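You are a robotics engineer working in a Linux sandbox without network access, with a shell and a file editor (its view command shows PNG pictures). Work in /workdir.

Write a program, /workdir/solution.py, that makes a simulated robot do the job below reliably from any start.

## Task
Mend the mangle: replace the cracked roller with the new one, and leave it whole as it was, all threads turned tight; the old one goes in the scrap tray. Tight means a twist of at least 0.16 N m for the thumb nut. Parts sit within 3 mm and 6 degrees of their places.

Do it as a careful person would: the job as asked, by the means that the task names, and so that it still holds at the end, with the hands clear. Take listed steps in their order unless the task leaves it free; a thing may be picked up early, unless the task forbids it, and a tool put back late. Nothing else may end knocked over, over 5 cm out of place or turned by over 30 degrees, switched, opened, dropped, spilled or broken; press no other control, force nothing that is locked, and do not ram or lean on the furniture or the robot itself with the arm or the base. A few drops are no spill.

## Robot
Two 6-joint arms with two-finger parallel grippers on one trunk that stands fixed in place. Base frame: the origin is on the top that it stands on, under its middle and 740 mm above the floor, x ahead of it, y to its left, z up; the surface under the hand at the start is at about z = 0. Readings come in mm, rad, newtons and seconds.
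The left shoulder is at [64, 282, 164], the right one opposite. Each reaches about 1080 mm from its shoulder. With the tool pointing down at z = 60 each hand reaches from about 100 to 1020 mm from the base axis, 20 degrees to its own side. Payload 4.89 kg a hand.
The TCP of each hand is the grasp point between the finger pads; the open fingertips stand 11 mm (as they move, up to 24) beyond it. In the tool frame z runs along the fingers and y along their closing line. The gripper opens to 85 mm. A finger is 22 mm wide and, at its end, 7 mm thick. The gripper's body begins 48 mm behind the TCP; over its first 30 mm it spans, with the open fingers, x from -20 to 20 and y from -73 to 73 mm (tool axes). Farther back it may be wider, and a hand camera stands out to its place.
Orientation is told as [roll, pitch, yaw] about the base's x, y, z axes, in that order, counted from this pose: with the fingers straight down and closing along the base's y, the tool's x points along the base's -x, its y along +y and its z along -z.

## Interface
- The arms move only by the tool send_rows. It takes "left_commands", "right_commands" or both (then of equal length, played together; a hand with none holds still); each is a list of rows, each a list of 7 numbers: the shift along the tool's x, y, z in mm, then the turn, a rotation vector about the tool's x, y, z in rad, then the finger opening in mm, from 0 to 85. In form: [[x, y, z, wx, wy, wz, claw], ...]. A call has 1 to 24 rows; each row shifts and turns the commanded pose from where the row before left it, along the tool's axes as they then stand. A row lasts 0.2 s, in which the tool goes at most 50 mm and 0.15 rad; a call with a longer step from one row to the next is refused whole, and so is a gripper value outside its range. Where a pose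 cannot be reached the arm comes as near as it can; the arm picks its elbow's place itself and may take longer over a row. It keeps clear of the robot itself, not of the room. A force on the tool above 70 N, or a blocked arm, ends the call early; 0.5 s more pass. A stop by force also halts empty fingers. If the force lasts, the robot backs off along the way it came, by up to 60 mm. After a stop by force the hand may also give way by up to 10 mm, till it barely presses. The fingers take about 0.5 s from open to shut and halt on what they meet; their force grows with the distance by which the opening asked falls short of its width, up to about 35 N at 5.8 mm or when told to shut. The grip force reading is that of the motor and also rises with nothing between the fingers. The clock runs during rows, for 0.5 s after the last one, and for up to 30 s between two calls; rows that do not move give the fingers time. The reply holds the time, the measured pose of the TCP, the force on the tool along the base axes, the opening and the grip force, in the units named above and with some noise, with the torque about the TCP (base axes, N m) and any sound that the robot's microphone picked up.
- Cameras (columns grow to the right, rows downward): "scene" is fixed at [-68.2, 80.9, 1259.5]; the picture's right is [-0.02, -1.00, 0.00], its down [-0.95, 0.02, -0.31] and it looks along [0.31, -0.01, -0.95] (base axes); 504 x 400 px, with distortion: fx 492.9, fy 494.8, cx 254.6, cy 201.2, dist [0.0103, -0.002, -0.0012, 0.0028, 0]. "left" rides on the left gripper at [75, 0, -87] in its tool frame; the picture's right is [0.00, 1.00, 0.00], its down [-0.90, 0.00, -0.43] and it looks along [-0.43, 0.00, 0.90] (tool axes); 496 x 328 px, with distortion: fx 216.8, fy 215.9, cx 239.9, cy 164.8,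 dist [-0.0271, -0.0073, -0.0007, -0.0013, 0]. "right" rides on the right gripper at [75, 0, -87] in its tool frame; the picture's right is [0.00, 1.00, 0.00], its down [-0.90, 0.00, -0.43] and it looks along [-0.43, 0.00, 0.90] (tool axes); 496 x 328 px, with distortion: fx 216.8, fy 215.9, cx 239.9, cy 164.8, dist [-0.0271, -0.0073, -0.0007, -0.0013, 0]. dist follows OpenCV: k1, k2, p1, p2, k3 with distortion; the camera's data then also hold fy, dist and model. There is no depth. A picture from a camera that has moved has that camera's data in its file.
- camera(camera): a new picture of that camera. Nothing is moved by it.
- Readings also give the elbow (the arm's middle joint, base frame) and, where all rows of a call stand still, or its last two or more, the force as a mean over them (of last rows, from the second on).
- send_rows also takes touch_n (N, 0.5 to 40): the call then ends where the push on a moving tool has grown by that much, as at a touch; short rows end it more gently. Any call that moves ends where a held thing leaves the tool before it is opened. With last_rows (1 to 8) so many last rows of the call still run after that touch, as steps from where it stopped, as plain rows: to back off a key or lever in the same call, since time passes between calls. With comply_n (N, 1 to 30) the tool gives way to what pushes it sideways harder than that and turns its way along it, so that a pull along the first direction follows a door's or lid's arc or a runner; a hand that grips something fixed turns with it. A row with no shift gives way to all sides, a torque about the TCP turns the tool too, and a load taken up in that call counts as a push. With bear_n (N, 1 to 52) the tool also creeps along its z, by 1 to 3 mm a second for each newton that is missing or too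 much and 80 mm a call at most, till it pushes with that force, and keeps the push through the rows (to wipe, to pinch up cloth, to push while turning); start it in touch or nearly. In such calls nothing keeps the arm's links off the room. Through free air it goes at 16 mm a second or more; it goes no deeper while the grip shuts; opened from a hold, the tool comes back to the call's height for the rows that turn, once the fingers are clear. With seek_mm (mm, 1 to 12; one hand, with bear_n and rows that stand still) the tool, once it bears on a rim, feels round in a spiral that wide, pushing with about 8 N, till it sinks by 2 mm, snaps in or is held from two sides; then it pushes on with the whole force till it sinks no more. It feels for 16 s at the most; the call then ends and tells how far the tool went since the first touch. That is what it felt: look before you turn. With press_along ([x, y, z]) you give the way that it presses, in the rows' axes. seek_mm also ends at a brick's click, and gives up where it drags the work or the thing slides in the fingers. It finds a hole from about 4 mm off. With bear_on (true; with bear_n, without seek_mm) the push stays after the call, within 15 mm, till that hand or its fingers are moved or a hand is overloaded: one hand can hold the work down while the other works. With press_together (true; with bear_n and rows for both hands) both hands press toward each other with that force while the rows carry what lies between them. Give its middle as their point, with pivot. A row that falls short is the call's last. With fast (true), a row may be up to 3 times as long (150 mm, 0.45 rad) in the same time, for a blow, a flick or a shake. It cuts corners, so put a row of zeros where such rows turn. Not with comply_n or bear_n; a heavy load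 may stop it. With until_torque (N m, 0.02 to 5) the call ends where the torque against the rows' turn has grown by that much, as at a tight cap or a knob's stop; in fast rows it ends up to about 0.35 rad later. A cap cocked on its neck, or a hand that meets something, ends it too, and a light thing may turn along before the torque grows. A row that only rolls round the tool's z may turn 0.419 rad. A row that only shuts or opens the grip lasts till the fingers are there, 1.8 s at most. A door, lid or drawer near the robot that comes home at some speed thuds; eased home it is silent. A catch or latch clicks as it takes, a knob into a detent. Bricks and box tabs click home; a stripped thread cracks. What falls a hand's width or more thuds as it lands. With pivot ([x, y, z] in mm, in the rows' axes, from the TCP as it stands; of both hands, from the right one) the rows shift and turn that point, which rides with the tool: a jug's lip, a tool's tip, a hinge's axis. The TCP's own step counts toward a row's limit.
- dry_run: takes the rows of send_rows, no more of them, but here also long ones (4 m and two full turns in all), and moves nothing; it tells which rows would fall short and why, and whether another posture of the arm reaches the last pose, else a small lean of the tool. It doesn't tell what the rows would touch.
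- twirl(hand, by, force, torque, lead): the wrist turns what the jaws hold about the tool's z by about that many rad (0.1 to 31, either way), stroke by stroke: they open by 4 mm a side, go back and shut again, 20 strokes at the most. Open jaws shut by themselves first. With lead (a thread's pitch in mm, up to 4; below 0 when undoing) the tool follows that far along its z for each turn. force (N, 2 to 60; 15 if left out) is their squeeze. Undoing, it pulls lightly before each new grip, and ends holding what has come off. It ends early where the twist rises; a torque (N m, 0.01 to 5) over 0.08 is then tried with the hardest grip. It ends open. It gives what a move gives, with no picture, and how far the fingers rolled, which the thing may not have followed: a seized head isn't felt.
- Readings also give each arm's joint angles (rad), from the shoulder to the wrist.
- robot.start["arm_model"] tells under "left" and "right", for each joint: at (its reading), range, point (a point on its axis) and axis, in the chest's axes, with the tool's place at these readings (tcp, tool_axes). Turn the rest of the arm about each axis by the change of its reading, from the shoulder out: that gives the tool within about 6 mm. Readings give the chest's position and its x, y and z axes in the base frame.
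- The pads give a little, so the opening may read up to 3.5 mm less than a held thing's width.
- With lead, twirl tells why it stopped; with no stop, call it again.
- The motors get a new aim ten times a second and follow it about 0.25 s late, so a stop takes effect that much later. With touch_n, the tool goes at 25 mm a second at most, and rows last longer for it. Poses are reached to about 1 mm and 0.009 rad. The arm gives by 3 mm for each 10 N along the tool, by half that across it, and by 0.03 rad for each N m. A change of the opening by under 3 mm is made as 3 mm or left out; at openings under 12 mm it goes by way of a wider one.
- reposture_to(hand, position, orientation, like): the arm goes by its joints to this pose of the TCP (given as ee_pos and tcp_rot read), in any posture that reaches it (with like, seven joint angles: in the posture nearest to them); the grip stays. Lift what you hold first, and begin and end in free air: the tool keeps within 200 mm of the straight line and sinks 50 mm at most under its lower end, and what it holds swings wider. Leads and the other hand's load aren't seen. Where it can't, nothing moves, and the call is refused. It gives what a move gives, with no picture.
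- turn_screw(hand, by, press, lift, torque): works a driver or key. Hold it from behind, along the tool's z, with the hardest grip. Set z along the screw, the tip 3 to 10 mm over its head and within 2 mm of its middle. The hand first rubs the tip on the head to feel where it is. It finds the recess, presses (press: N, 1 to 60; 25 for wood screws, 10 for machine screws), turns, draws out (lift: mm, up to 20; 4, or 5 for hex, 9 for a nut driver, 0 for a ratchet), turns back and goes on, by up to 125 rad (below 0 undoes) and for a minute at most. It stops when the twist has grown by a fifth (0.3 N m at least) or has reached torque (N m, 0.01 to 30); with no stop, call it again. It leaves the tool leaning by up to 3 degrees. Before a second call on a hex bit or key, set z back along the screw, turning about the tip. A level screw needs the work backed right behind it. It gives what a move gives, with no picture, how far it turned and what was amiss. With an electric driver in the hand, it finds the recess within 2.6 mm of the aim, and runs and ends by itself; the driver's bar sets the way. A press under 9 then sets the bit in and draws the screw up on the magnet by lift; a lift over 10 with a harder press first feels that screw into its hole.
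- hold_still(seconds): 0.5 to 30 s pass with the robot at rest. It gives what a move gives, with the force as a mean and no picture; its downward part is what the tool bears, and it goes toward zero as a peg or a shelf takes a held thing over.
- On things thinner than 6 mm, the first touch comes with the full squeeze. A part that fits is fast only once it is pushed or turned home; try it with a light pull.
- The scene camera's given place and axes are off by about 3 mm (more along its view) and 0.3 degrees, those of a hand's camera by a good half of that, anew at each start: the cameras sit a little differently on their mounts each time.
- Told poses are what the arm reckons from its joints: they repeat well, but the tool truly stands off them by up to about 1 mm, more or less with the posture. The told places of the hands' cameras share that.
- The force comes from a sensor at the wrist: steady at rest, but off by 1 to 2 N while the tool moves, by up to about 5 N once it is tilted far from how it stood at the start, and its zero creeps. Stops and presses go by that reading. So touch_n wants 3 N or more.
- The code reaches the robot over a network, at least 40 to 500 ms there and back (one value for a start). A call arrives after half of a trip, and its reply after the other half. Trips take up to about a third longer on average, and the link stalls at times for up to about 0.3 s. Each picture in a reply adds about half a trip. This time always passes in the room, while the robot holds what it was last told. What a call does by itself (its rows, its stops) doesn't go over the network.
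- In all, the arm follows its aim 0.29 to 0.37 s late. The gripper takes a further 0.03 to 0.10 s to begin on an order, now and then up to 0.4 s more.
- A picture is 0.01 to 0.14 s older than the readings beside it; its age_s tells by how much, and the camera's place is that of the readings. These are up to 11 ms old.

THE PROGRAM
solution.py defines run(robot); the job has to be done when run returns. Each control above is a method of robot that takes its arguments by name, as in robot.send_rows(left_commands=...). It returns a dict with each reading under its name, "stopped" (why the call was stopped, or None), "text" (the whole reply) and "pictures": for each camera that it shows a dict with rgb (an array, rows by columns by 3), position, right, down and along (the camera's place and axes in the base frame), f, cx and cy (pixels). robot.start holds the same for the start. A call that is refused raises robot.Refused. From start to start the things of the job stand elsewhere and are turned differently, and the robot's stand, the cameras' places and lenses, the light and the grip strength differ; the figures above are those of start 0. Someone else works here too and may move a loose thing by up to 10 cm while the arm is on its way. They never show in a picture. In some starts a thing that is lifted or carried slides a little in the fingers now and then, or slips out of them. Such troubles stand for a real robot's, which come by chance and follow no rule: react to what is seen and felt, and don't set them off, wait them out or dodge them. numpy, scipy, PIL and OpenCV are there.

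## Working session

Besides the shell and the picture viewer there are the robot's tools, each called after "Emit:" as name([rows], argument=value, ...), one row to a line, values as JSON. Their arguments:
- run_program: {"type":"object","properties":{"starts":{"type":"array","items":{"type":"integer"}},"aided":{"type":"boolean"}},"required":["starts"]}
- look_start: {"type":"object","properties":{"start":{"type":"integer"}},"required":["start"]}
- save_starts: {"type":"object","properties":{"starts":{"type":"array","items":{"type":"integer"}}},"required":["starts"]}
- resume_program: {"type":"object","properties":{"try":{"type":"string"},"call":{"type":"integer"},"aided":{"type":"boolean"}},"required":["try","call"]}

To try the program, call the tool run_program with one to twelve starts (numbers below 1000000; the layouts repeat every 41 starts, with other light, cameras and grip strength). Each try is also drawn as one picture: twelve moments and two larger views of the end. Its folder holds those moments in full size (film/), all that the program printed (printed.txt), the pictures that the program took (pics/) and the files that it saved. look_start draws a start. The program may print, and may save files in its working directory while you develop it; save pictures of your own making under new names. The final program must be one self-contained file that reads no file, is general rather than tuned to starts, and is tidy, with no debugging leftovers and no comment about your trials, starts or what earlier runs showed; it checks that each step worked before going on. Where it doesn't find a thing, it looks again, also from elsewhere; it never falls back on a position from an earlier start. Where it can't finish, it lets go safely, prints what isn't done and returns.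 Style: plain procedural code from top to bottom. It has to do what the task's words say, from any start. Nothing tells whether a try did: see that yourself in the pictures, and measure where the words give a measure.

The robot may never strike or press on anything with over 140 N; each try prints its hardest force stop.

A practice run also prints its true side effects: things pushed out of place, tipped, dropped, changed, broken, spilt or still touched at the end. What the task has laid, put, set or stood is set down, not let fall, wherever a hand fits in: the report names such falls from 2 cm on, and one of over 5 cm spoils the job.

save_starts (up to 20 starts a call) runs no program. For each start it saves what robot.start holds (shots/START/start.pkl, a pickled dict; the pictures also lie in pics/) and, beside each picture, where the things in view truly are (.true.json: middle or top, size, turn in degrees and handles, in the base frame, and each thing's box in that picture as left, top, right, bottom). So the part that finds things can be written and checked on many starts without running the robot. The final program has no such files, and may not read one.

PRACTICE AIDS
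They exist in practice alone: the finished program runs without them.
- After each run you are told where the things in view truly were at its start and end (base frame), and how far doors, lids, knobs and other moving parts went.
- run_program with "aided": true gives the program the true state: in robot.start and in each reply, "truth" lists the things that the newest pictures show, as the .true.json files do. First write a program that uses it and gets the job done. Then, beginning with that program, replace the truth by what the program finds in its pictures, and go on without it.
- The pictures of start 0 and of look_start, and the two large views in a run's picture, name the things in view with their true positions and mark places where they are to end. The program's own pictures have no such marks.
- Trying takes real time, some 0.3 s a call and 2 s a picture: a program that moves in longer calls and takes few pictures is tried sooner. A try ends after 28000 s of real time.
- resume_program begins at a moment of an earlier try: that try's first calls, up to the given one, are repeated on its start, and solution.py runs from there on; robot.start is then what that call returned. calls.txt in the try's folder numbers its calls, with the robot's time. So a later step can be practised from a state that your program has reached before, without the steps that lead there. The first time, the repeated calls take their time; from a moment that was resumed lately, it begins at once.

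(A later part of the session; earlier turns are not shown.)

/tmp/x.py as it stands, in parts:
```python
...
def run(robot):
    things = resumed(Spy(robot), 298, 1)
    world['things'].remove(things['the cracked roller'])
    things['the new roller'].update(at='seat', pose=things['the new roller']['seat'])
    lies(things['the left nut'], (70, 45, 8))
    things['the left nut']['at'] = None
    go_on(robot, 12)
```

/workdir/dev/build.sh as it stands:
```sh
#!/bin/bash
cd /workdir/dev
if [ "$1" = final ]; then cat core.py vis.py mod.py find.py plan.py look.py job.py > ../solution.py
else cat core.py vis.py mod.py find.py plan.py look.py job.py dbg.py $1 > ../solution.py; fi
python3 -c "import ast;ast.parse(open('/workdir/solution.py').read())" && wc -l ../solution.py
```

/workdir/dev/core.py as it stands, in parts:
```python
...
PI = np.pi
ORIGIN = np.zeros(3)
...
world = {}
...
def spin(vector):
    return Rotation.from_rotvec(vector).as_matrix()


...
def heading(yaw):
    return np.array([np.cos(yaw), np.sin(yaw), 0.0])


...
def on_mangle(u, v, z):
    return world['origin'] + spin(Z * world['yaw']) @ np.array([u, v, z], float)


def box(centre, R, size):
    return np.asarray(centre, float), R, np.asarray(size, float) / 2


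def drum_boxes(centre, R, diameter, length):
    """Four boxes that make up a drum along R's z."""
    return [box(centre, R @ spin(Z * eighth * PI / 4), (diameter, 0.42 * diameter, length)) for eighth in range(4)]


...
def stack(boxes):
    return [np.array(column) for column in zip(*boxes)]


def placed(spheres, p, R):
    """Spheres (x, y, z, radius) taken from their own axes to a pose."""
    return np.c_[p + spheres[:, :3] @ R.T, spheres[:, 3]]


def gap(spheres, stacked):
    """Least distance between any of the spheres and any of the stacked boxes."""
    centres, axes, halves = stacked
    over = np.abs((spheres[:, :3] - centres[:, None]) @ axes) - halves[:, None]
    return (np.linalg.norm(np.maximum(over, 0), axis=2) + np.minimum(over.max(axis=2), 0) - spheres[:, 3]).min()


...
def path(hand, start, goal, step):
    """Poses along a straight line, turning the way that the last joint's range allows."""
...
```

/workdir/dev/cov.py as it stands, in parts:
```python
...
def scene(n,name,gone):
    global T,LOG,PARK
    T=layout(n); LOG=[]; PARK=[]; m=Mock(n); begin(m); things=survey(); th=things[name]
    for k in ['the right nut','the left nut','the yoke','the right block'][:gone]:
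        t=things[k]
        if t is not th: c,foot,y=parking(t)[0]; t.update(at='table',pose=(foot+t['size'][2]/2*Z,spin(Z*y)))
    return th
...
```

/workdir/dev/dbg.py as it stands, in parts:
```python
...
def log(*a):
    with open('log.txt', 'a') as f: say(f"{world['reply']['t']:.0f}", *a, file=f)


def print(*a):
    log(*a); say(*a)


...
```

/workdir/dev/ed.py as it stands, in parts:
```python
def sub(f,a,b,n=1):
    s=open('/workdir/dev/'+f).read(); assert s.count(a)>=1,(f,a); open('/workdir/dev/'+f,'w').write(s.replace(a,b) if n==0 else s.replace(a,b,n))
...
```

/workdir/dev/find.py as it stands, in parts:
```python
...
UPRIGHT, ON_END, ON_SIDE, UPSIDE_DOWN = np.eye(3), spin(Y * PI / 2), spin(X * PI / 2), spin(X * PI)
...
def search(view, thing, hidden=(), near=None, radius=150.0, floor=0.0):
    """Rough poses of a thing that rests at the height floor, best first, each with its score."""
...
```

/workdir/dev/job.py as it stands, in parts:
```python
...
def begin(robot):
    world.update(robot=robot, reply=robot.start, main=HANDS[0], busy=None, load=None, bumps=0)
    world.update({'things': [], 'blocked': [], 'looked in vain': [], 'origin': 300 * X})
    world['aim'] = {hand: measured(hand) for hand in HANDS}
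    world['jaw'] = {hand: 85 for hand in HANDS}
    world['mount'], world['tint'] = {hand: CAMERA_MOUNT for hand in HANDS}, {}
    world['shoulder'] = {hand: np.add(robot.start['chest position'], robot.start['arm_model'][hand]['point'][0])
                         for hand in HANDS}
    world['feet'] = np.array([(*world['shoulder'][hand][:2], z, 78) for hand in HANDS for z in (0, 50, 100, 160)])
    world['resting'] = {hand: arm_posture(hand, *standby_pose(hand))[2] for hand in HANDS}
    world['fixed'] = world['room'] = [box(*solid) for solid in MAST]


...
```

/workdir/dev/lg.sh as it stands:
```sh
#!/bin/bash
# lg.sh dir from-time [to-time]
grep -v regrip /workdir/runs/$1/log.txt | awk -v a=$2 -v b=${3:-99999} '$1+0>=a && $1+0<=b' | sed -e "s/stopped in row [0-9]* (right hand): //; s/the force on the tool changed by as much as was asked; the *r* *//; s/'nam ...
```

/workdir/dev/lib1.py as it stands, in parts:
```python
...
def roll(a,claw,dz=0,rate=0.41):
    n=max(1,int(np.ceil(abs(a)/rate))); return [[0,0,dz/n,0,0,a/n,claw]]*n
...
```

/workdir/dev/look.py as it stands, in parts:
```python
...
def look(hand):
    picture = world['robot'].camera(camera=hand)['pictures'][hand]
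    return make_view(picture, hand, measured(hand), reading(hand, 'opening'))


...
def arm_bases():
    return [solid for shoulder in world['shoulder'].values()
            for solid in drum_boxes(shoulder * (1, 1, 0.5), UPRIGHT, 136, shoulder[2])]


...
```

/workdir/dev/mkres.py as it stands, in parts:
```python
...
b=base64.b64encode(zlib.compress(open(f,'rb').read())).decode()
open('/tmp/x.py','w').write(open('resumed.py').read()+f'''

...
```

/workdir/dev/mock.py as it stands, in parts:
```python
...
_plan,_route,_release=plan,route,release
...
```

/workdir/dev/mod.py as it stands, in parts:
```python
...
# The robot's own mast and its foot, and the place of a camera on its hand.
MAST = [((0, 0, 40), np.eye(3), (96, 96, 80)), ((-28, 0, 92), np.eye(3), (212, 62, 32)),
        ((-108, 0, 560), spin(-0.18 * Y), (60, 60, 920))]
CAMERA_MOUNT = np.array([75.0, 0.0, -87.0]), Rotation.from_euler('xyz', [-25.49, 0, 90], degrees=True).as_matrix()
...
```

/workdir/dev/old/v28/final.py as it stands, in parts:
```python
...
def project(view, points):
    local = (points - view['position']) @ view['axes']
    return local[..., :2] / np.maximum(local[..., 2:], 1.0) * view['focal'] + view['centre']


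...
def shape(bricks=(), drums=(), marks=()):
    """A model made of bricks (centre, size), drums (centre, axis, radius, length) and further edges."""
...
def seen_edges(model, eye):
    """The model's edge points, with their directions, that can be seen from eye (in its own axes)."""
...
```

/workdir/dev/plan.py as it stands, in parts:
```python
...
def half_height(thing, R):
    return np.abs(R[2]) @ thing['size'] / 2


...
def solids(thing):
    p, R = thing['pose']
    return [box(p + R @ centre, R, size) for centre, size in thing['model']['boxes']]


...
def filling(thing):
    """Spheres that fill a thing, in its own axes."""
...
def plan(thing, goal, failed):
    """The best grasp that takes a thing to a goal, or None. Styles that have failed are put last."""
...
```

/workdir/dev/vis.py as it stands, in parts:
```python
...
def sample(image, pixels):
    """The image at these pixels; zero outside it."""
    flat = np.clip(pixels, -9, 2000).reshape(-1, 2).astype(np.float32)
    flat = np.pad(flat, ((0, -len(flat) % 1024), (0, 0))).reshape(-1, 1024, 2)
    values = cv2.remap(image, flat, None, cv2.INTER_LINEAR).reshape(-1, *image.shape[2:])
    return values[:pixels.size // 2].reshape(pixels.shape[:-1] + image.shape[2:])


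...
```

Emit:
resume_program(try="048_start600014", call=543, aided=true)

```text
start 600014: the program ran to its end; ended at 1349 s after 144 calls; force stops 0; side effects: none; picture: runs/049_start600014/film.png
truly, at the start (base frame, mm): new roller middle [202.0, 159.0, 21.0], turned -114.0 degrees; bearing block middle [298.0, 100.0, 166.0], turned -90.0 degrees; bearing block middle [298.0, -100.0, 166.0], turned -90.0 degrees; yoke bar middle [297.0, 0.0, 201.0], turned -90.0 degrees; thumb nut middle [298.0, 137.0, 217.0], turned -90.0 degrees; thumb nut middle [298.0, -137.0, 217.0], turned -90.0 degrees; cracked roller middle [299.0, 0.0, 130.0], turned -90.0 degrees; scrap top [318.0, -345.0, 4.0], turned -90.0 degrees; cranked lower roller middle [298.0, -19.0, 84.0], turned to 0.0 degrees (shut 0.0, open 360.0)
truly, at the end (base frame, mm): new roller middle [299.0, 1.0, 130.0], turned -90.0 degrees; bearing block middle [297.0, 99.0, 166.0], turned -90.0 degrees; bearing block middle [297.0, -99.0, 166.0], turned -90.0 degrees; yoke bar middle [298.0, 1.0, 201.0], turned -90.0 degrees; thumb nut middle [73.0, 43.0, 8.0], turned -111.0 degrees; thumb nut middle [298.0, -137.0, 217.0], turned 68.0 degrees; cracked roller middle [319.0, -350.0, 25.0], turned 180.0 degrees; scrap top [318.0, -345.0, 4.0], turned -90.0 degrees; cranked lower roller middle [298.0, -19.0, 84.0], turned to 0.3 degrees (shut 0.0, open 360.0); scrap tray middle [318.0, -345.0, 15.0], turned -90.0 degrees
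truly, parts that move: cranked lower roller turns from 0 (shut) to 360 (open) degrees: 0 at the start, 0 to 0.3 on the way, 0.3 at the end
DROPPED the right nut
DROPPED the right nut
DROPPED the right nut
DROPPED the right nut
DROPPED the right nut
DROPPED the right nut
DROPPED the right nut
DROPPED the right nut
DROPPED the right nut
DROPPED the right nut
DROPPED the right nut
DROPPED the right nut
 in go_on
    else: bring(things[name], goal)
          ~~~~~^^^^^^^^^^^^^^^^^^^^
  File "solution.py", line 1688, in inner
    t0 = time.process_time(); r = f(*a, **k); DBG['dt'] = time.process_time() - t0
                                  ~^^^^^^^^^
  File "solution.py", line 1688, in inner
    t0 = time.process_time(); r = f(*a, **k); DBG['dt'] = time.process_time() - t0
                                  ~^^^^^^^^^
  File "solution.py", line 1498, in bring
    raise Stuck(f"{thing['name']} could not be brought to the {goal}")
<run_path>.Stuck: the right nut could not be brought to the seat
```

```bash
cd /workdir/dev; sed -i 's/go_on(robot, 12)/go_on(robot, 14)/' /tmp/x.py; ./build.sh /tmp/x.py
```

```text
1805 ../solution.py
```

Emit:
resume_program(try="048_start600014", call=543, aided=true)

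```text
start 600014: the program ran to its end; ended at 1198 s after 63 calls; force stops 0; side effects: none; picture: runs/050_start600014/film.png
truly, at the start (base frame, mm): new roller middle [202.0, 159.0, 21.0], turned -114.0 degrees; bearing block middle [298.0, 100.0, 166.0], turned -90.0 degrees; bearing block middle [298.0, -100.0, 166.0], turned -90.0 degrees; yoke bar middle [297.0, 0.0, 201.0], turned -90.0 degrees; thumb nut middle [298.0, 137.0, 217.0], turned -90.0 degrees; thumb nut middle [298.0, -137.0, 217.0], turned -90.0 degrees; cracked roller middle [299.0, 0.0, 130.0], turned -90.0 degrees; scrap top [318.0, -345.0, 4.0], turned -90.0 degrees; cranked lower roller middle [298.0, -19.0, 84.0], turned to 0.0 degrees (shut 0.0, open 360.0)
truly, at the end (base frame, mm): new roller middle [299.0, 1.0, 130.0], turned -90.0 degrees; bearing block middle [297.0, -99.0, 166.0], turned -90.0 degrees; yoke bar middle [298.0, 1.0, 201.0], turned -90.0 degrees; thumb nut middle [64.0, 35.0, 8.0], turned -97.0 degrees; thumb nut middle [298.0, -137.0, 217.0], turned 66.0 degrees; cracked roller middle [319.0, -350.0, 25.0], turned 180.0 degrees; scrap top [318.0, -345.0, 4.0], turned -90.0 degrees; cranked lower roller middle [298.0, -19.0, 84.0], turned to 0.3 degrees (shut 0.0, open 360.0); roller cradle middle [308.0, 330.0, 13.0], turned 0.0 degrees
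truly, parts that move: cranked lower roller turns from 0 (shut) to 360 (open) degrees: 0 at the start, 0 to 0.3 on the way, 0.3 at the end
DROPPED the left nut
ine 1793, in go_on
    else: bring(things[name], goal)
          ~~~~~^^^^^^^^^^^^^^^^^^^^
  File "solution.py", line 1688, in inner
    t0 = time.process_time(); r = f(*a, **k); DBG['dt'] = time.process_time() - t0
                                  ~^^^^^^^^^
  File "solution.py", line 1688, in inner
    t0 = time.process_time(); r = f(*a, **k); DBG['dt'] = time.process_time() - t0
                                  ~^^^^^^^^^
  File "solution.py", line 1485, in bring
    raise Stuck(f"{thing['name']} lies where it cannot be taken")
<run_path>.Stuck: the left nut lies where it cannot be taken
```

```bash
cd /workdir/dev; W=260 ./lg.sh 050_start600014 0
```

```text
1113 == bring left nut seat
1121 sight p3 x1 left nut [70. 45. 10.] -> [73.2 42.1 8. ] yaw 0.0 z [0. 0. 1.] | err [ 0.2 -0.9 0. ] tyaw -111.0 tilt 0 0.3s
1121 plan left nut seat NONE 0.0s
1121 plan left nut table left [80.5 52.8 29.8] [-19.9 43.2 16.1] jaw 45 off [-7.6 0. 24.1] way [[0, 0, 13], [35, 20, 13], [35, 20, 45]] 3.4s
1158 DROPPED left nut l [80.2, 54.3, 42.6] [-0.348, 0.755, 0.285] F[-0.7, -1.5, -1.4] op 0.0 
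1188 sight p5 x1 left nut [72.9 43.6 10. ] -> [63.3 33.4 8. ] yaw 0.0 z [ 0. -0. -1.] | err [-0.7 -1.6 0. ] tyaw -97.0 tilt 0 0.3s
1193 sight p6 x2 left nut [63.3 33.4 8. ] -> [63.4 33.6 8. ] yaw -0.0 z [-0. -0. -1.] | err [-0.6 -1.4 0. ] tyaw -97.0 tilt 0 0.5s
1198 sight p7 x3 left nut [63.4 33.6 8. ] -> [63.3 33.6 8. ] yaw -0.0 z [-0. -0. -1.] | err [-0.7 -1.4 0. ] tyaw -97.0 tilt 0 1.0s
1198 plan left nut seat NONE 0.0s
1198 plan left nut table NONE 5.2s
1198 Traceback (most recent call last):
 File "solution.py", line 1793, in go_on
 else: bring(things[name], goal)
 ~~~~~^^^^^^^^^^^^^^^^^^^^
 File "solution.py", line 1688, in inner
 t0 = time.process_time(); r = f(*a, **k); DBG['dt'] = time.process_time() - t0
 ~^^^^^^^^^
 File "solution.py", line 1688, in inner
 t0 = time.process_time(); r = f(*a, **k); DBG['dt'] = time.process_time() - t0
 ~^^^^^^^^^
 File "solution.py", line 1485, in bring
 raise Stuck(f"{thing['name']} lies where it cannot be taken")
<run_path>.Stuck: left nut lies where it cannot be taken
```

```bash
cd /workdir/dev; ./build.sh final; md5sum ../solution.py; cat cov.py; echo ------; cat mc.py; echo -----; tail -15 mc2.txt; echo ----; cat ed.py; cat probe.py | head -60
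```

```text
1639 ../solution.py
e7bfdc1fd4c1aa685d286026bff7c4ab  ../solution.py
# Monte Carlo coverage of the grasp planner for fallen small parts.  cov.py zone seed count [srcdir]
import sys,os; __name__='x'; zone,seed,count=sys.argv[1],int(sys.argv[2]),int(sys.argv[3])
src=open('/workdir/dev/mock.py').read()
if len(sys.argv)>4: src=src.replace("/workdir/dev/{n}.py","/workdir/dev/"+sys.argv[4]+"/{n}.py")
exec(src); import builtins; print=builtins.print
exec(open('/workdir/dev/plan.py').read().split('def mangle_boxes')[1].split('\n\n\n')[0].join(['def true_boxes','']))
def scene(n,name,gone):
    global T,LOG,PARK
    T=layout(n); LOG=[]; PARK=[]; m=Mock(n); begin(m); things=survey(); th=things[name]
    for k in ['the right nut','the left nut','the yoke','the right block'][:gone]:
        t=things[k]
        if t is not th: c,foot,y=parking(t)[0]; t.update(at='table',pose=(foot+t['size'][2]/2*Z,spin(Z*y)))
    return th
def case(i):
    rng=np.random.default_rng(1000*seed+i); n=int(rng.integers(41)); kind=rng.choice(['nut','block'])
    th=scene(n,'the left '+kind,2 if kind=='nut' else 4)
    rn=rng.choice(['UPRIGHT','UPSIDE_DOWN','ON_SIDE'],p=[.45,.4,.15]) if kind=='nut' else rng.choice(['UPRIGHT','ON_END','ON_SIDE'],p=[.2,.4,.4])
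    stacked=stack(true_boxes((-1,))+known_boxes(th['name'])[len(world['fixed'])-len(world['room']):])
    while True:
        u,v=rng.uniform(-100,100),rng.uniform(-260,200)
        if zone=='far':
            u,v=rng.normal(0,170),rng.normal(0,230)
            if abs(u)<100 and -260<v<200: continue
        yaw=rng.uniform(-PI,PI); R=spin(Z*yaw)@globals()[rn]; p=on_mangle(u,v,15); p[2]=floor_under(p)+half_height(th,R)
        s=placed(filling(th),p,R)
        if gap(s,stacked)>-0.5 and p[0]>-30 and min(apart(p,q) for q in world['shoulder'].values())>90: break
    th.update(at='table',pose=(p,R)); return n,th,rn,u,v,yaw
if count:
  bad=0
  only=os.environ.get('ONLY')
  for i in (map(int,only.split()) if only else range(count)):
    n,th,rn,u,v,yaw=case(i); t0=time.time(); g=_plan(th,'table',[]); dt=time.time()-t0
    if not g: bad+=1; print(f"X {i} L{n} {th['kind']} {rn} u{u:.0f} v{v:.0f} z{th['pose'][0][2]:.0f} yaw{np.degrees(yaw):.0f} xy{th['pose'][0][:2]} {dt:.0f}s",flush=True)
    elif dt>15: print('slow',i,round(dt))
  print('bad',bad,'of',count)
------
import sys; sys.argv=sys.argv; __name__='x'
exec(open('mock.py').read())
import builtins
rng=np.random.default_rng(int(sys.argv[2])); name=sys.argv[1]; N=int(sys.argv[3])
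bad=0; tot=0; T0=time.time()
for it in range(N):
    n=int(rng.integers(41)); T=layout(n); LOG=[]; PARK=[]; m=Mock(n); begin(m); things=survey(); th=things[name]
    gone={'nut':0,'yoke':2,'block':3,'roller':5}[name.split()[-1]]
    for k in ['the right nut','the left nut','the yoke','the right block','the left block'][:gone]:
        t=things[k]; c,foot,yaw=parking(t)[0]; t.update(at='table',pose=(foot+t['size'][2]/2*Z,spin(Z*yaw)))
    if name=='the new roller': things['the cracked roller'].update(at='tray',pose=(world['tray']['pose'][0]+10*Z,UPRIGHT))
    st=stack(known_boxes(name))
    for _ in range(500):
        rest=th['rests'][rng.integers(len(th['rests']))]; yaw=rng.uniform(0,2*PI) if not is_long(th) or rng.random()<0.4 else PI/2+rng.normal()*0.2
        R=spin(Z*yaw)@rest; p=on_mangle(rng.uniform(-150,150),rng.uniform(-230,200),0); h=half_height(th,R)
        p[2]=h+(floor_under(p+30*Z) if not is_long(th) else 0)
        if gap(placed(filling(th),p,R),st)>-0.5 and p[0]>150: break
    th.update(at='table',pose=(p,R)); t0=time.time(); g=_plan(th,'table',[]); tot+=1
    right=g and (R[2,2]>0.7 or is_long(th) or abs(g['laid'][0])>0.7)
    if not g: bad+=1; builtins.print('none',n,p-world['origin'],round(np.degrees(yaw)),R[2],f'{time.time()-t0:.0f}s',flush=True)
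builtins.print(name,bad,'of',tot,f'{time.time()-T0:.0f}s')
-----
none 33 [-76. 100.  27.] 238 [ 0.  0. -1.] 0s
none 35 [-36. -13.  24.] 137 [-1.  0.  0.] 0s
none 33 [-2. -5. 28.] 88 [0. 1. 0.] 1s
none 37 [-37.  38.  39.] 175 [0. 0. 1.] 0s
none 4 [ -20. -228.   12.] 308 [-1.  0.  0.] 5s
none 11 [-17.  20.  28.] 191 [0. 1. 0.] 0s
none 32 [13. 39. 28.] 40 [0. 1. 0.] 0s
the right block 7 of 100 44s
----
def sub(f,a,b,n=1):
    s=open('/workdir/dev/'+f).read(); assert s.count(a)>=1,(f,a); open('/workdir/dev/'+f,'w').write(s.replace(a,b) if n==0 else s.replace(a,b,n))
def func(f,name,new):
    """replace a whole top-level function"""
    import re
    s=open('/workdir/dev/'+f).read(); m=re.search(r'^def '+name+r'\(.*?(?=^\n\n(?:def |# ---|\Z)|\Z)',s,re.S|re.M); assert m,name
    open('/workdir/dev/'+f,'w').write(s[:m.start()]+new.strip('\n')+'\n'+s[m.end():])


def run(robot):
    world.update(robot=robot, reply=robot.start, load=None)
    world['aim'] = {hand: measured(hand) for hand in HANDS}
    world['jaw'] = {hand: 85 for hand in HANDS}
    world['shoulder'] = {'left': np.array([64, 282, 164.]), 'right': np.array([64, -282, 164.])}
    for hand in HANDS:
        move(hand, *ready_pose(hand))
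```

```bash
cd /workdir; python3 - <<'EOF'
import glob,re
out=[]
for f in sorted(glob.glob('runs/0[2-4]*/log.txt')):
    L=open(f).read().split('\n')
    for i,l in enumerate(L):
        m=re.match(r'(\d+) DROPPED the (\w+ )?(\w+) (\w) \[([^\]]*)\]',l)
        if m:
            nxt=next((k for k in L[i+1:] if re.match(r'\d+ plan',k) and 'NONE' not in k or 'Stuck' in k or 'Stopped' in k),'')
            s=[k for k in L[i+1:L.index(nxt,i+1) if nxt else i+20] if ('sight' in k or 'trace' in k) and m[3] in k and 'None' not in k]
            pos=re.search(r'-> (\[[^\]]*\]).*? z (\[[^\]]*\])',s[-1]) if s else None
            out.append((m[3],f.split('/')[1],m[5],pos and pos[1],pos and pos[2],'STUCK' if 'Stuck' in nxt or 'Stopped' in nxt else ''))
import collections
print(collections.Counter(o[0] for o in out))
for o in out:
    if o[0]=='nut' and not o[1].startswith('049'): print(*[re.sub(r'\s+',' ',str(x)) for x in o[1:]])
EOF
```

```text
Counter({'roller': 55, 'yoke': 53, 'nut': 43, 'block': 31})
020_start12 230.1, 169.6, 283.7 [228.2 170.3 8. ] [0. 0. 1.] 
021_start25 431.5, 180.3, 289.9 [395.9 148.3 8. ] [0. 0. 1.] 
021_start25 355.9, -119.6, 290.6 [ 371. -126.7 8. ] [0. 0. 1.] 
021_start25 440.6, 120.7, 48.4 [440.1 120.8 8. ] [0. 0. 1.] 
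022_start69 231.1, -147.8, 26.6 [238.1 -96.4 8. ] [-0. 0. -1.] 
023_start112 347.9, -188.3, 290.8 None None 
023_start83 347.3, -112.8, 290.5 None None 
023_start86 381.0, -19.2, 71.4 [439.4 99.5 8. ] [0. 0. 1.] 
023_start87 248.4, 12.7, 268.1 None None 
023_start87 368.5, -20.4, 290.1 [240.1 17.8 20. ] [0. 0. 1.] STUCK
023_start93 348.5, 186.3, 289.6 None None 
023_start98 337.8, -92.9, 290.1 None None 
023_start98 501.5, 0.5, 143.2 [499.1 1.5 8. ] [0. 0. 1.] 
025_start206 230.4, -81.2, 67.5 [217.3 -67.3 14.5] [-0.7 0.7 0. ] 
025_start206 230.1, -36.2, 65.4 [229.8 -53.1 8. ] [0. 0. 1.] 
025_start220 392.9, 93.8, 290.8 [ 410.1 -196.7 8. ] [0. 0. 1.] 
025_start220 408.1, -118.8, 69.8 [431.9 -91. 8. ] [ 0. -0. -1.] 
029_start500000 439.8, 69.4, 291.4 [388.3 80.7 8. ] [ 0. -0. -1.] 
029_start500002 230.1, -152.1, 289.7 None None STUCK
029_start500011 499.3, -0.6, 211.1 [334.5 -3.1 20. ] [0. 0. 1.] STUCK
040_start700002 415.3, 103.0, 290.1 [330.3 16.1 26.5] [0.9 0.5 0. ] 
040_start700004 427.8, 122.9, 290.0 [431. 311.1 14.5] [0.6 0.8 0. ] 
040_start700008 297.4, 136.8, 266.5 None None 
040_start700010 379.5, 81.2, 290.6 [ 439.4 -140.1 8. ] [0. 0. 1.] 
046_start700029 382.5, -139.1, 289.9 [ 372.8 -138.2 8. ] [0. 0. 1.] 
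046_start700029 440.7, 98.1, 53.8 [438.9 98.2 8. ] [0. 0. 1.] 
046_start700032 438.6, -23.7, 69.1 [440.2 -20.7 8. ] [0. 0. 1.] 
046_start700032 439.2, -20.3, 70.8 [441.7 -20.9 8. ] [0. 0. 1.] 
047_start700037 439.0, -168.1, 52.3 [ 439.5 -168.1 8. ] [0. 0. 1.] 
047_start700039 386.3, 174.5, 288.9 [323.8 278.2 8. ] [0. 0. 1.] 
047_start700067 379.1, 49.0, 66.6 [340. 67. 8.] [ 0. -0. -1.] 
```

```bash
cd /workdir/dev; cat > /tmp/mast.py <<'EOF'
import json,sys,cv2,numpy as np
src=open('/workdir/dev/old/v28/final.py').read(); exec(src)
def load(f):
    j=json.load(open(f+'.json')); im=cv2.imread(f+'.png')
    K=np.array([[j['f'],0,j['cx']],[0,j['fy'],j['cy']],[0,0,1]])
    im=cv2.undistort(im,K,np.array(j['dist'],float))
    return dict(position=np.array(j['position']),axes=np.array([j['right'],j['down'],j['along']]).T,focal=np.diag(K)[:2],centre=K[:2,2]-.5,im=im)
def draw(fs,model,out,S=3,W=160):
    tiles=[]
    for f in fs:
        v=load(f); im=cv2.resize(np.clip(v['im']*1.3,0,255).astype(np.uint8),None,fx=S,fy=S,interpolation=cv2.INTER_CUBIC)
        e=seen_edges(model,v['position']); px=(project(v,e[:,:3])+.5)*S-.5
        for x,y in px: cv2.circle(im,(int(round(x)),int(round(y))),1,(0,255,0),-1)
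        c=(project(v,np.array([[0,0,55.]]))[0]*S).astype(int); im=np.pad(im,((900,900),(900,900),(0,0)))
        tiles.append(im[c[1]+900-W*S//2:c[1]+900+W*S//2,c[0]+900-W*S//2:c[0]+900+W*S//2])
    while len(tiles)%3: tiles.append(tiles[0]*0)
    cv2.imwrite(out,np.vstack([np.hstack(tiles[i:i+3]) for i in range(0,len(tiles),3)]))
d='/workdir/runs/048_start600014/pics/'
fs=[d+x for x in ['592_right','596_right','601_right','614_left','636_right','584_right']]
if __name__=='__main__':
    draw(fs,shape(bricks=[((0,0,40),(96,96,80)),((-28,0,92),(212,62,32))]),'/tmp/m.png')
EOF
python3 /tmp/mast.py
```

```text
(no output)
```

View /tmp/m.png

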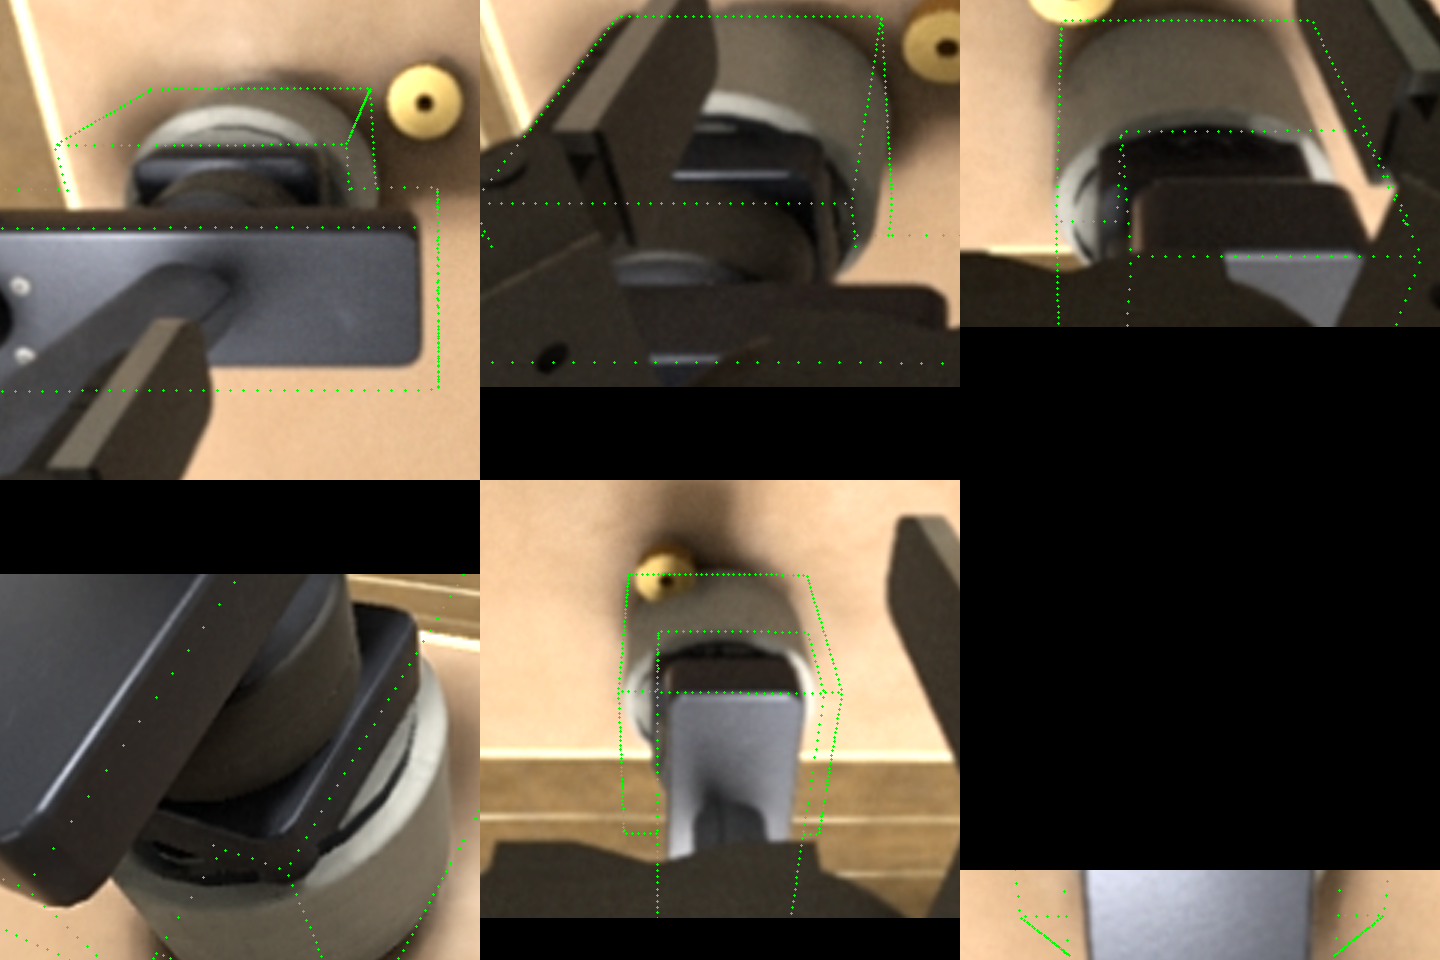

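```bash
cd /workdir/dev; cat > /tmp/mast2.py <<'EOF'
__name__='x'; exec(open('/tmp/mast.py').read())
from scipy.optimize import minimize
fs=[d+x for x in ['592_right','596_right','601_right','614_left','636_right','630_right','640_right','584_right']]
V=[]
for f in fs:
    v=load(f); g=cv2.GaussianBlur(np.log(v['im'].astype(np.float32)+15),(0,0),1.0)
    v['g']=np.sqrt((cv2.Sobel(g,-1,1,0)**2+cv2.Sobel(g,-1,0,1)**2).sum(2)); v['g']=np.minimum(v['g'],1.5); V.append(v)
def mk(q):
    r,h,s,h2,x0,x1,w,z0,z1=q
    return shape(drums=[(h/2*Z,Z,r,h)],bricks=[((0,0,(h+h2)/2),(s,s,h2-h)),(((x0+x1)/2,0,(z0+z1)/2),(x1-x0,w,z1-z0))])
def sc(q):
    m=mk(q); return -np.mean([sample(v['g'],project(v,seen_edges(m,v['position'])[:,:3])).mean() for v in V])
rng=np.random.default_rng(0); best=None
for it in range(6):
    q=np.array([45,48,64,60,-125,70,48,88,110.])+rng.normal(0,3,9)*(it>0); s=sc(q)
    for step in (4,2,1,.5):
        for _ in range(2):
            for i in range(9):
                for sg in (-1,1,-2,2):
                    t=q.copy(); t[i]+=sg*step; u=sc(t)
                    if u<s: q,s=t,u
    print(q.round(1),round(s,3))
    if best is None or s<best[0]: best=s,q
draw(fs[:6],mk(best[1]),'/tmp/m.png',S=2,W=240)
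EOF
OMP_NUM_THREADS=1 python3 /tmp/mast2.py
```

```text
[  50.    44.    69.    44.  -108.5   72.    53.5   85.   102. ] -0.829
[ 50.7  49.6  73.1  52.5 -92.2  70.8  51.8  83.4 102.1] -0.818
[ 50.2  43.6  67.6  56.1 -92.5  71.6  51.7  84.8 101.8] -0.813
[ 50.2  44.6  69.7  44.5 -93.1  72.   51.6  85.1 101.6] -0.835
[ 50.   43.1  67.9  61.5 -92.8  71.5  52.   84.3 101.3] -0.815
[  50.1   48.4   72.9   52.4 -108.6   71.6   37.9   84.   102. ] -0.762<string>:363: RuntimeWarning: invalid value encountered in divide
```

View /tmp/m.png

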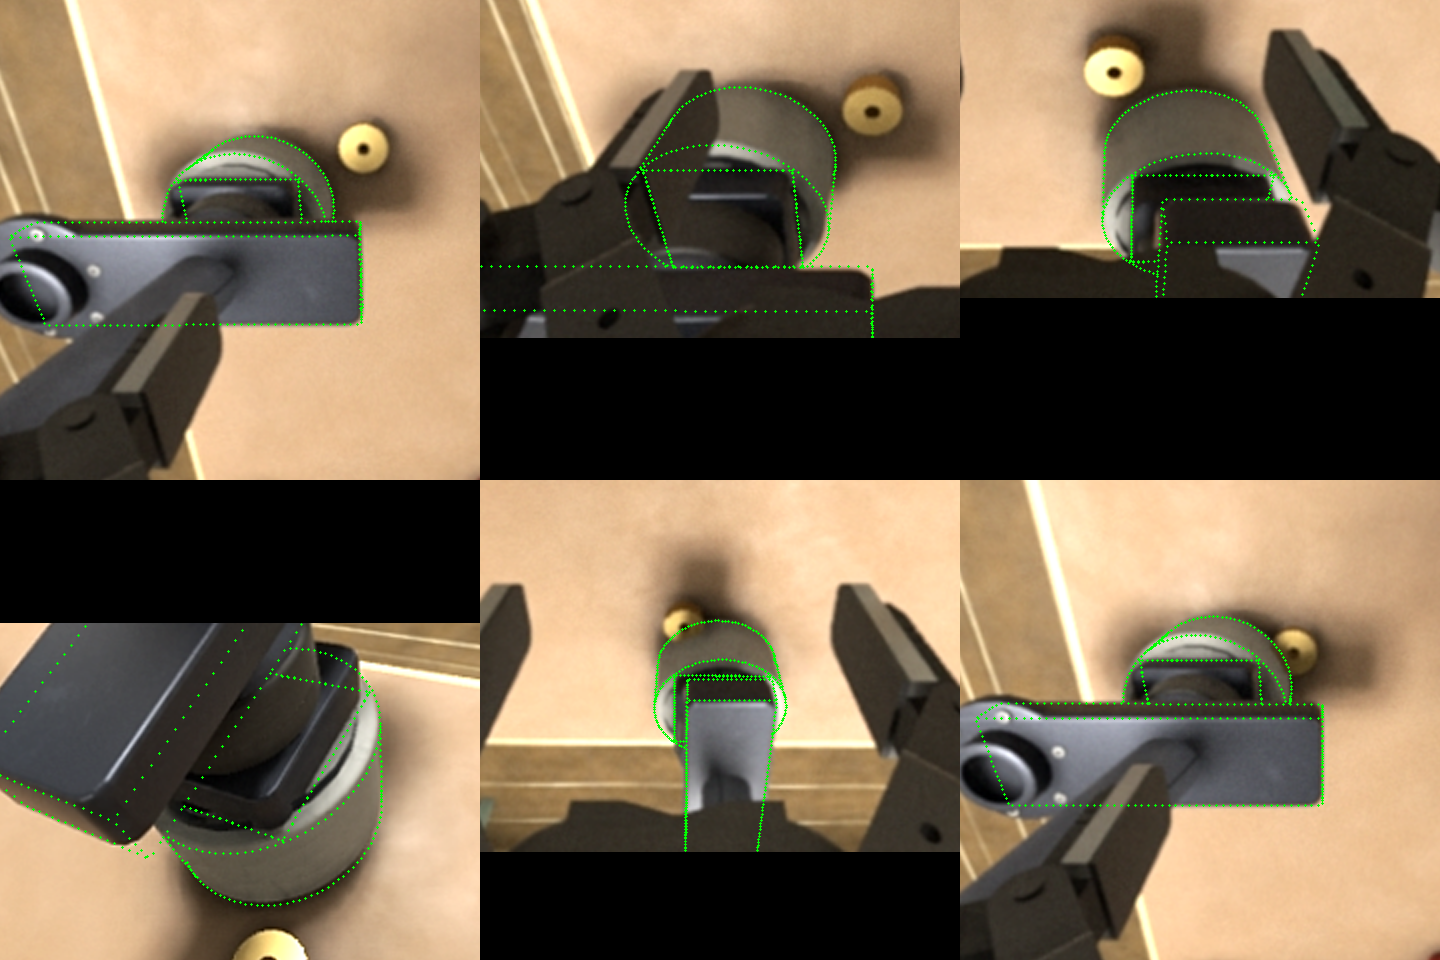

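```bash
cd /workdir/dev; cat mock.py; cat > roll.py <<'EOF'
# roll.py seed count [srcdir]: nuts that roll from the mangle until they meet something
import sys; a=sys.argv; sys.argv=['x','near',a[1],'0']+a[3:]; N=int(a[2]); exec(open('/workdir/dev/cov.py').read())
import collections
def rolled(i):
    rng=np.random.default_rng(1000*seed+i); n=int(rng.integers(41)); th=scene(n,'the left nut',int(rng.choice([0,2])))
    rn=rng.choice(['UPRIGHT','UPSIDE_DOWN','ON_SIDE'],p=[.5,.35,.15])
    groups={'mangle':true_boxes((-1,))[:-len(world['room']) or None] if 0 else true_boxes((-1,)),'mast':drum_boxes((0,0,23),UPRIGHT,98,46),'base':arm_bases(),'wall':[b for b in world['room'] if b[2].max()>1000],
            'leaflet':world['room'][-3:] if world['room'][-1][2].max()<1000 else []}
    groups.update({t['kind']:solids(t) for t in world['things'] if t is not th and t['at']=='table'})
    groups={k:stack(v) for k,v in groups.items() if v}
    while True:
        p=on_mangle(rng.choice([-1,1])*rng.uniform(72,130),rng.uniform(-200,200),0); yaw=rng.uniform(-PI,PI); R=spin(Z*(yaw+rng.normal()*.4))@globals()[rn]; p[2]=half_height(th,R); s=placed(filling(th),ORIGIN,R)
        hit=lambda q:[k for k,g in groups.items() if gap(s+(*q,0),g)<0]
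        if hit(p): continue
        for d in range(0,420,2):
            h=hit(p+(d+2)*heading(yaw))
            if h: break
        q=p+(d-min(d,rng.exponential(8)))*heading(yaw)
        if h and d>10 and q[0]>-30: break
    th.update(at='table',pose=(q,R)); return n,th,rn,h[0]
if N:
  tot,bad=collections.Counter(),collections.Counter()
  for i in (map(int,os.environ['ONLY'].split()) if os.environ.get('ONLY') else range(N)):
    n,th,rn,h=rolled(i); t0=time.time(); g=_plan(th,'table',[]); tot[h]+=1
    note=''
    if not g:
        bad[h]+=1
        if 'plan_drag' in globals(): note=' drag '+str(bool(plan_drag(th)))
    if not g or os.environ.get('ALL'): print('X' if not g else ' ',i,f'L{n}',h,rn,th['pose'][0],f'{time.time()-t0:.0f}s',note,g and g['offset'],flush=True)
  print({k:f'{bad[k]}/{tot[k]}' for k in tot})
EOF
export OMP_NUM_THREADS=1; (timeout 560 python3 roll.py 1 250 > r1.txt 2>&1 &) ; timeout 560 python3 roll.py 2 250 > r2.txt 2>&1; sleep 15; cat r1.txt r2.txt
```

```text
# offline planning test with a kinematic stand-in for the robot
import sys,os,json,glob,pickle,time
exec(''.join(open(f'/workdir/dev/{n}.py').read() for n in 'core vis mod find plan look job'.split()))
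np.set_printoptions(suppress=True,linewidth=200,precision=0)
def layout(n):
    T={}
    for f in glob.glob(f'/workdir/shots/{n}/pics/*.true.json'):
        for t in json.load(open(f))['things']: T.setdefault(t['name'],t)
    return T
class Mock:
    class Refused(Exception): pass
    def __init__(s,n):
        s.start=pickle.load(open(f'/workdir/shots/{n}/start.pkl','rb')); world['reply']=s.start
        s.pose={h:measured(h) for h in HANDS}; s.jaw={h:85 for h in HANDS}; s.rows=0; s.width=30
    def hold_still(s,seconds): pass
    def send_rows(s,**k):
        stopped=None
        for h in HANDS:
            rows=k.get(h+'_commands')
            if not rows: continue
            p,R=s.pose[h]
            for r in rows:
                assert np.linalg.norm(r[:3])<=50 and (np.linalg.norm(r[3:6])<=0.15 or (abs(r[3])+abs(r[4])<1e-9 and abs(r[5])<0.419)),r
                p,R=p+R@r[:3],R@spin(r[3:6]); s.rows+=1
            if k.get('touch_n') and world['load'] and p[2]<s.pose[h][0][2]-5: stopped='touch'; p=p+6*Z
            s.pose[h]=p,R; s.jaw[h]=rows[-1][6]
        out=dict(stopped=stopped,text='',t=s.rows*0.2)
        for h in HANDS:
            p,R=s.pose[h]; out[h+'_ee_pos']=p; out[h+'_tcp_rot']=Rotation.from_matrix(R@np.diag([-1.,1,-1])).as_euler('xyz')
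            out[h+'_opening']=s.jaw[h] or s.width; out[h+'_wrist_force']=[0,0,0]
        return out
def tp(t): return np.array(t['centre'],float),spin(Z*np.radians(t['yaw']))
def survey():
    y=T['yoke bar']['centre']; o=np.array([round((y[0]+2)/50)*50-1.7,round(y[1]/50)*50,0.])
    world['table']=np.array([[-100,o[1]-795],[o[0]+452,o[1]+795]])
    far, left = world['table'][1]
    world['room'] += [box((far + 50, 0, 500), UPRIGHT, (100, 3000, 1000)), box((0, left + 50, 500), UPRIGHT, (3000, 100, 1000))]
    if 'mangle leaflet' in T:
        c,R=tp(T['mangle leaflet']); R=R@spin(Z*PI/2); foot=c*(1,1,0)-R@(96,0,0); width=430
        world['room']+=[box(foot+R@(70,0,131),R@spin(Y*0.46),(8,width,296)),box(foot+R@(162,0,133),R,(64,width,266)),box(foot+R@(115,0,40),R,(150,width,80))]
    rods=[o+(0,s*ROD_V,0) for s in(-1,1)]; place_mangle(*rods,(-1,))
    rooms={hand:min(clearance(hand,on_mangle(0,v,260),tool_axes(0),46,stack(world['room'])) for v in(-ROD_V,0,ROD_V)) for hand in HANDS}
    world['main']=max(HANDS,key=lambda h:min(rooms[h],25)-(h=='left'))
    LOG.append(f"o {o[:2]} {world['main']} {rooms['right']:.0f}/{rooms['left']:.0f}")
    across, along = spin(Z * world['yaw']), spin(Z * (world['yaw'] + PI / 2))
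    for side, word, rod in zip((-1, 1), ('right', 'left'), rods):
        add_thing('nut', f'the {word} nut', (np.r_[rod[:2], LOOSE_NUT_Z], across))
        add_thing('block', f'the {word} block', (on_mangle(0, side * BLOCK_V, BLOCK_Z), along * (side, side, 1)))
    add_thing('yoke', 'the yoke', (on_mangle(0, 0, YOKE_Z), along))
    old = add_thing('old roller', 'the cracked roller', (on_mangle(0, 0, ROLLER_Z), along))
    world['tray'], new = add_thing('tray', 'the scrap tray'), add_thing('new roller', 'the new roller')
    world['tray'].update(pose=(o+(20,-345,15),UPRIGHT),at='table'); new.update(pose=tp(T['new roller']),at='table',seat=old['seat'])
    cr=add_thing('cradle','the cradle'); cr.update(pose=tp(T['roller cradle']) if 'roller cradle' in T else (o+(10,330,13),UPRIGHT),at='table')
    return {t['name']:t for t in world['things']}
def look(h): return {'x':1}
def find(t):
    t['at']=None; assert look_down_on(np.r_[t['pose'][0][:2],10],bearing(t['pose'][1][:,0])),'no viewpoint'; t['at']='table'; t['views']=[]
def find_tray(): assert look_down_on(world['tray']['pose'][0],bearing(world['tray']['pose'][1][:,1]),300),'no tray view'
def fit_thing(v,t,pose,*a): return pose,1
def check_hold(h): pass
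def unscrew(n): go_to_nut(n,NUT_Z); move(world['main'],world['aim'][world['main']][0]+30*Z)
def tighten(n): unscrew(n); return 0
def print(*a):
    if 'Stopped' in a[0] or 'could not' in a[0]: LOG.append('!!!! '+a[0][:100])
_plan,_route,_release=plan,route,release
def plan(t,goal,failed):
    t0=time.time(); g=_plan(t,goal,failed); dt=time.time()-t0
    if g:
        world['robot'].width=g['width']-0.7
        e=Rotation.from_matrix(g['R']@np.diag([-1.,1,-1])).as_euler('xyz',degrees=True)
        if t['kind']=='new roller' or failed or abs(e[:2]).max()>1 or dt>2 or VERB: LOG.append(f"[{t['name'][4:]}>{goal} {g['hand'][0]} e{e} off{g['offset']} j{g['jaw']:.0f} way{g['way'][-1]} {dt:.1f}s]")
    else: LOG.append(f"[{t['name'][4:]}>{goal} none {dt:.1f}s]")
    return g
def route(h,s,g,jaw):
    p=g[0]; t0=time.time(); r=_route(h,s,g,jaw); dt=time.time()-t0
    if r is None or len(r)>2 or dt>2: LOG.append(f"(route {h[0]} {world['aim'][h][0]}>{p} {r and len(r)} {dt:.1f}s)")
    return r
def release(h,at):
    t=world['load']['thing']; _release(h,at)
    if at=='table': PARK.append(f"{t['kind'][0]}{t['pose'][0][:2]-world['origin'][:2]}{'|' if abs(t['pose'][1][0,0])>0.7 else '-'}")
VERB=os.environ.get('V')
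import builtins
if __name__=='__main__':
  for n in map(int,sys.argv[1:]):
    T=layout(n); LOG=[]; PARK=[]; m=Mock(n); t0=time.time(); run(m)
    builtins.print(n,*LOG,'park',*PARK,f'rows {m.rows} {time.time()-t0:.0f}s',flush=True)
X 21 L7 mast UPRIGHT [ 68. -10.   8.] 6s  None
X 68 L3 base UPSIDE_DOWN [  -2. -363.    8.] 2s  None
X 70 L5 base ON_SIDE [ 86. 339.  15.] 1s  None
X 79 L4 leaflet ON_SIDE [650. 278.  14.] 1s  None
X 94 L29 base UPRIGHT [ 113. -350.    8.] 2s  None
X 98 L20 base UPRIGHT [  75. -322.    8.] 3s  None
X 118 L38 base ON_SIDE [ 148. -400.   14.] 1s  None
X 163 L25 base ON_SIDE [140. 385.  14.] 1s  None
X 169 L37 mangle ON_SIDE [176. 372.  15.] 1s  None
X 174 L28 base UPSIDE_DOWN [  42. -322.    8.] 2s  None
X 187 L4 base UPRIGHT [124. 361.   8.] 2s  None
X 189 L20 base UPRIGHT [  44. -329.    8.] 2s  None
X 191 L4 base UPSIDE_DOWN [140. 346.   8.] 2s  None
X 192 L3 mast ON_SIDE [ 45. -55.  15.] 18s  None
X 213 L2 base UPRIGHT [  74. -324.    8.] 2s  None
X 215 L7 base UPRIGHT [ 123. -348.    8.] 2s  None
{'mangle': '1/120', 'tray': '0/26', 'wall': '0/28', 'cradle': '0/8', 'new roller': '0/22', 'base': '12/13', 'mast': '2/13', 'leaflet': '1/13', 'nut': '0/7'}
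X 12 L35 base UPRIGHT [134. 362.   8.] 2s  None
X 18 L12 base UPRIGHT [ 139. -374.    8.] 2s  None
X 24 L9 base UPRIGHT [  35. -332.    8.] 2s  None
X 26 L34 base UPSIDE_DOWN [102. 339.   8.] 2s  None
X 36 L7 base UPRIGHT [ 32. 329.   8.] 2s  None
X 59 L16 base ON_SIDE [130. 371.  15.] 1s  None
X 62 L37 mangle UPRIGHT [173. 398.   8.] 2s  None
X 85 L25 base UPRIGHT [103. 337.   8.] 2s  None
X 105 L23 base UPRIGHT [  62. -329.    8.] 2s  None
X 110 L30 base ON_SIDE [ 116. -352.   15.] 1s  None
X 118 L7 base UPSIDE_DOWN [ 75. 324.   8.] 2s  None
X 120 L38 base UPSIDE_DOWN [ 134. -368.    8.] 2s  None
X 132 L37 base UPRIGHT [111. 339.   8.] 2s  None
X 134 L14 base UPRIGHT [ 125. -359.    8.] 2s  None
X 146 L34 base UPRIGHT [ 91. 331.   8.] 2s  None
X 153 L1 base UPRIGHT [ 147. -392.    8.] 2s  None
X 155 L32 wall UPRIGHT [627. 273.   8.] 2s  None
X 170 L8 mast UPRIGHT [60. 32.  8.] 3s  None
X 171 L19 base UPSIDE_DOWN [136. 369.   8.] 2s  None
X 184 L36 base ON_SIDE [ 143. -379.   15.] 1s  None
X 199 L32 base UPRIGHT [145. 385.   8.] 2s  None
X 207 L29 base UPSIDE_DOWN [ 122. -358.    8.] 2s  None
X 223 L29 base ON_SIDE [ 101. -330.   15.] 1s  None
X 226 L31 base UPSIDE_DOWN [131. 364.   8.] 2s  None
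X 228 L16 new roller ON_SIDE [486. 211.  15.] 2s  None
X 244 L14 base UPRIGHT [  97. -335.    8.] 1s  None
{'wall': '1/29', 'mangle': '1/105', 'new roller': '1/25', 'mast': '1/6', 'base': '22/25', 'leaflet': '0/20', 'tray': '0/29', 'nut': '0/6', 'cradle': '0/5'}
```

```bash
cd /workdir/dev; grep -n "MAST" *.py | grep -v "^t[0-9]" | grep -E "^(core|vis|mod|find|plan|look|job|resumed|mock|stress)"; python3 - <<'EOF'
from ed import *
sub('mod.py','''MAST = [((0, 0, 40), np.eye(3), (96, 96, 80)), ((-28, 0, 92), np.eye(3), (212, 62, 32)),
        ((-108, 0, 560), spin(-0.18 * Y), (60, 60, 920))]''','''MAST = drum_boxes(23 * Z, np.eye(3), 100, 46) + [
    box(65 * Z, np.eye(3), (72, 72, 40)), box((-30, 0, 94), np.eye(3), (208, 56, 24)),
    box((-108, 0, 560), spin(-0.18 * Y), (60, 60, 920))]''')
sub('job.py',"world['fixed'] = world['room'] = [box(*solid) for solid in MAST]","world['fixed'] = world['room'] = list(MAST)")
sub('resumed.py',"[box(*solid) for solid in MAST]","list(MAST)")
EOF
cat >> plan.py <<'EOF'
EOF
python3 - <<'EOF'
import sys; sys.path.insert(0,'/workdir/dev')
from ed import *
s=open('/workdir/dev/plan.py').read(); print(repr(s[-200:]))
print(repr(open('/workdir/dev/look.py').read()[:120]))
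EOF
cat stress.py | head -50
```

```text
job.py:307:    world['fixed'] = world['room'] = [box(*solid) for solid in MAST]
mod.py:6:MAST = [((0, 0, 40), np.eye(3), (96, 96, 80)), ((-28, 0, 92), np.eye(3), (212, 62, 32)),
resumed.py:13:    world['fixed'] = world['room'] = [box(*solid) for solid in MAST]
'choose_place(hand, grasp, goal, places)\n            if place and room - cost - place[0] > best_merit:\n                best, best_merit = dict(grasp, goal=goal), room - cost - place[0]\n    return best\n'
'\n\n# ---------------------------------------------------------------- looking for things\n\ndef look(hand):\n    picture = w'
# the mock with noisy places and a mover
import sys
ARGS=sys.argv[1:]; __name__='x'
exec(open('/workdir/dev/mock.py').read())
_survey,_find=survey,find
def survey():
    r=_survey()
    world['table']=world['table']+rng.uniform(-15,15,(2,2))
    d=np.r_[rng.uniform(-2,2,2),0]; world['origin']=world['origin']+d
    for t in world['things']:
        t['pose']=(t['pose'][0]+d,t['pose'][1])
        if t['seat']: t['seat']=(t['seat'][0]+d,t['seat'][1])
        if t['at']=='seat': t['pose']=t['seat']
    world['fixed']=mangle_boxes((-1,))+world['room']
    return r
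def find(t):
    p,R=t['pose']
    if t['at']=='table':
        p=p+np.r_[rng.normal(0,2,2),0]; R=spin(Z*rng.normal(0,0.02))@R
        if rng.random()<0.3 and t['name'] not in MOVED and p[2]<30:
            MOVED.add(t['name'])
            for _ in range(20):
                q=p+rng.uniform(50,100)*heading(rng.uniform(0,7))
                if gap(placed(filling(t),q,R),stack(known_boxes(t['name'])+arm_bases()))>10 and q[0]>60:
                    LOG.append(f"<moved {t['name'][4:]} {q[:2]}>"); p=q; break
    t['pose']=(p,R); _find(t)
_rows=Mock.send_rows
def noisy(s,**k):
    out=_rows(s,**k)
    for h in HANDS: out[h+'_ee_pos']=out[h+'_ee_pos']+0.6*np.sin(out[h+'_ee_pos'][::-1]/37)
    return out
Mock.send_rows=noisy
for seed in range(int(ARGS[0]),int(ARGS[1])):
    rng=np.random.default_rng(seed); MOVED=set(); n=seed%41
    T=layout(n); LOG=[]; PARK=[]; m=Mock(n); t0=time.time()
    try: run(m)
    except AssertionError as e: LOG.append('!!!! '+str(e))
    builtins.print(seed,n,*LOG,'park',*PARK,f'rows {m.rows} {time.time()-t0:.0f}s',flush=True)
```

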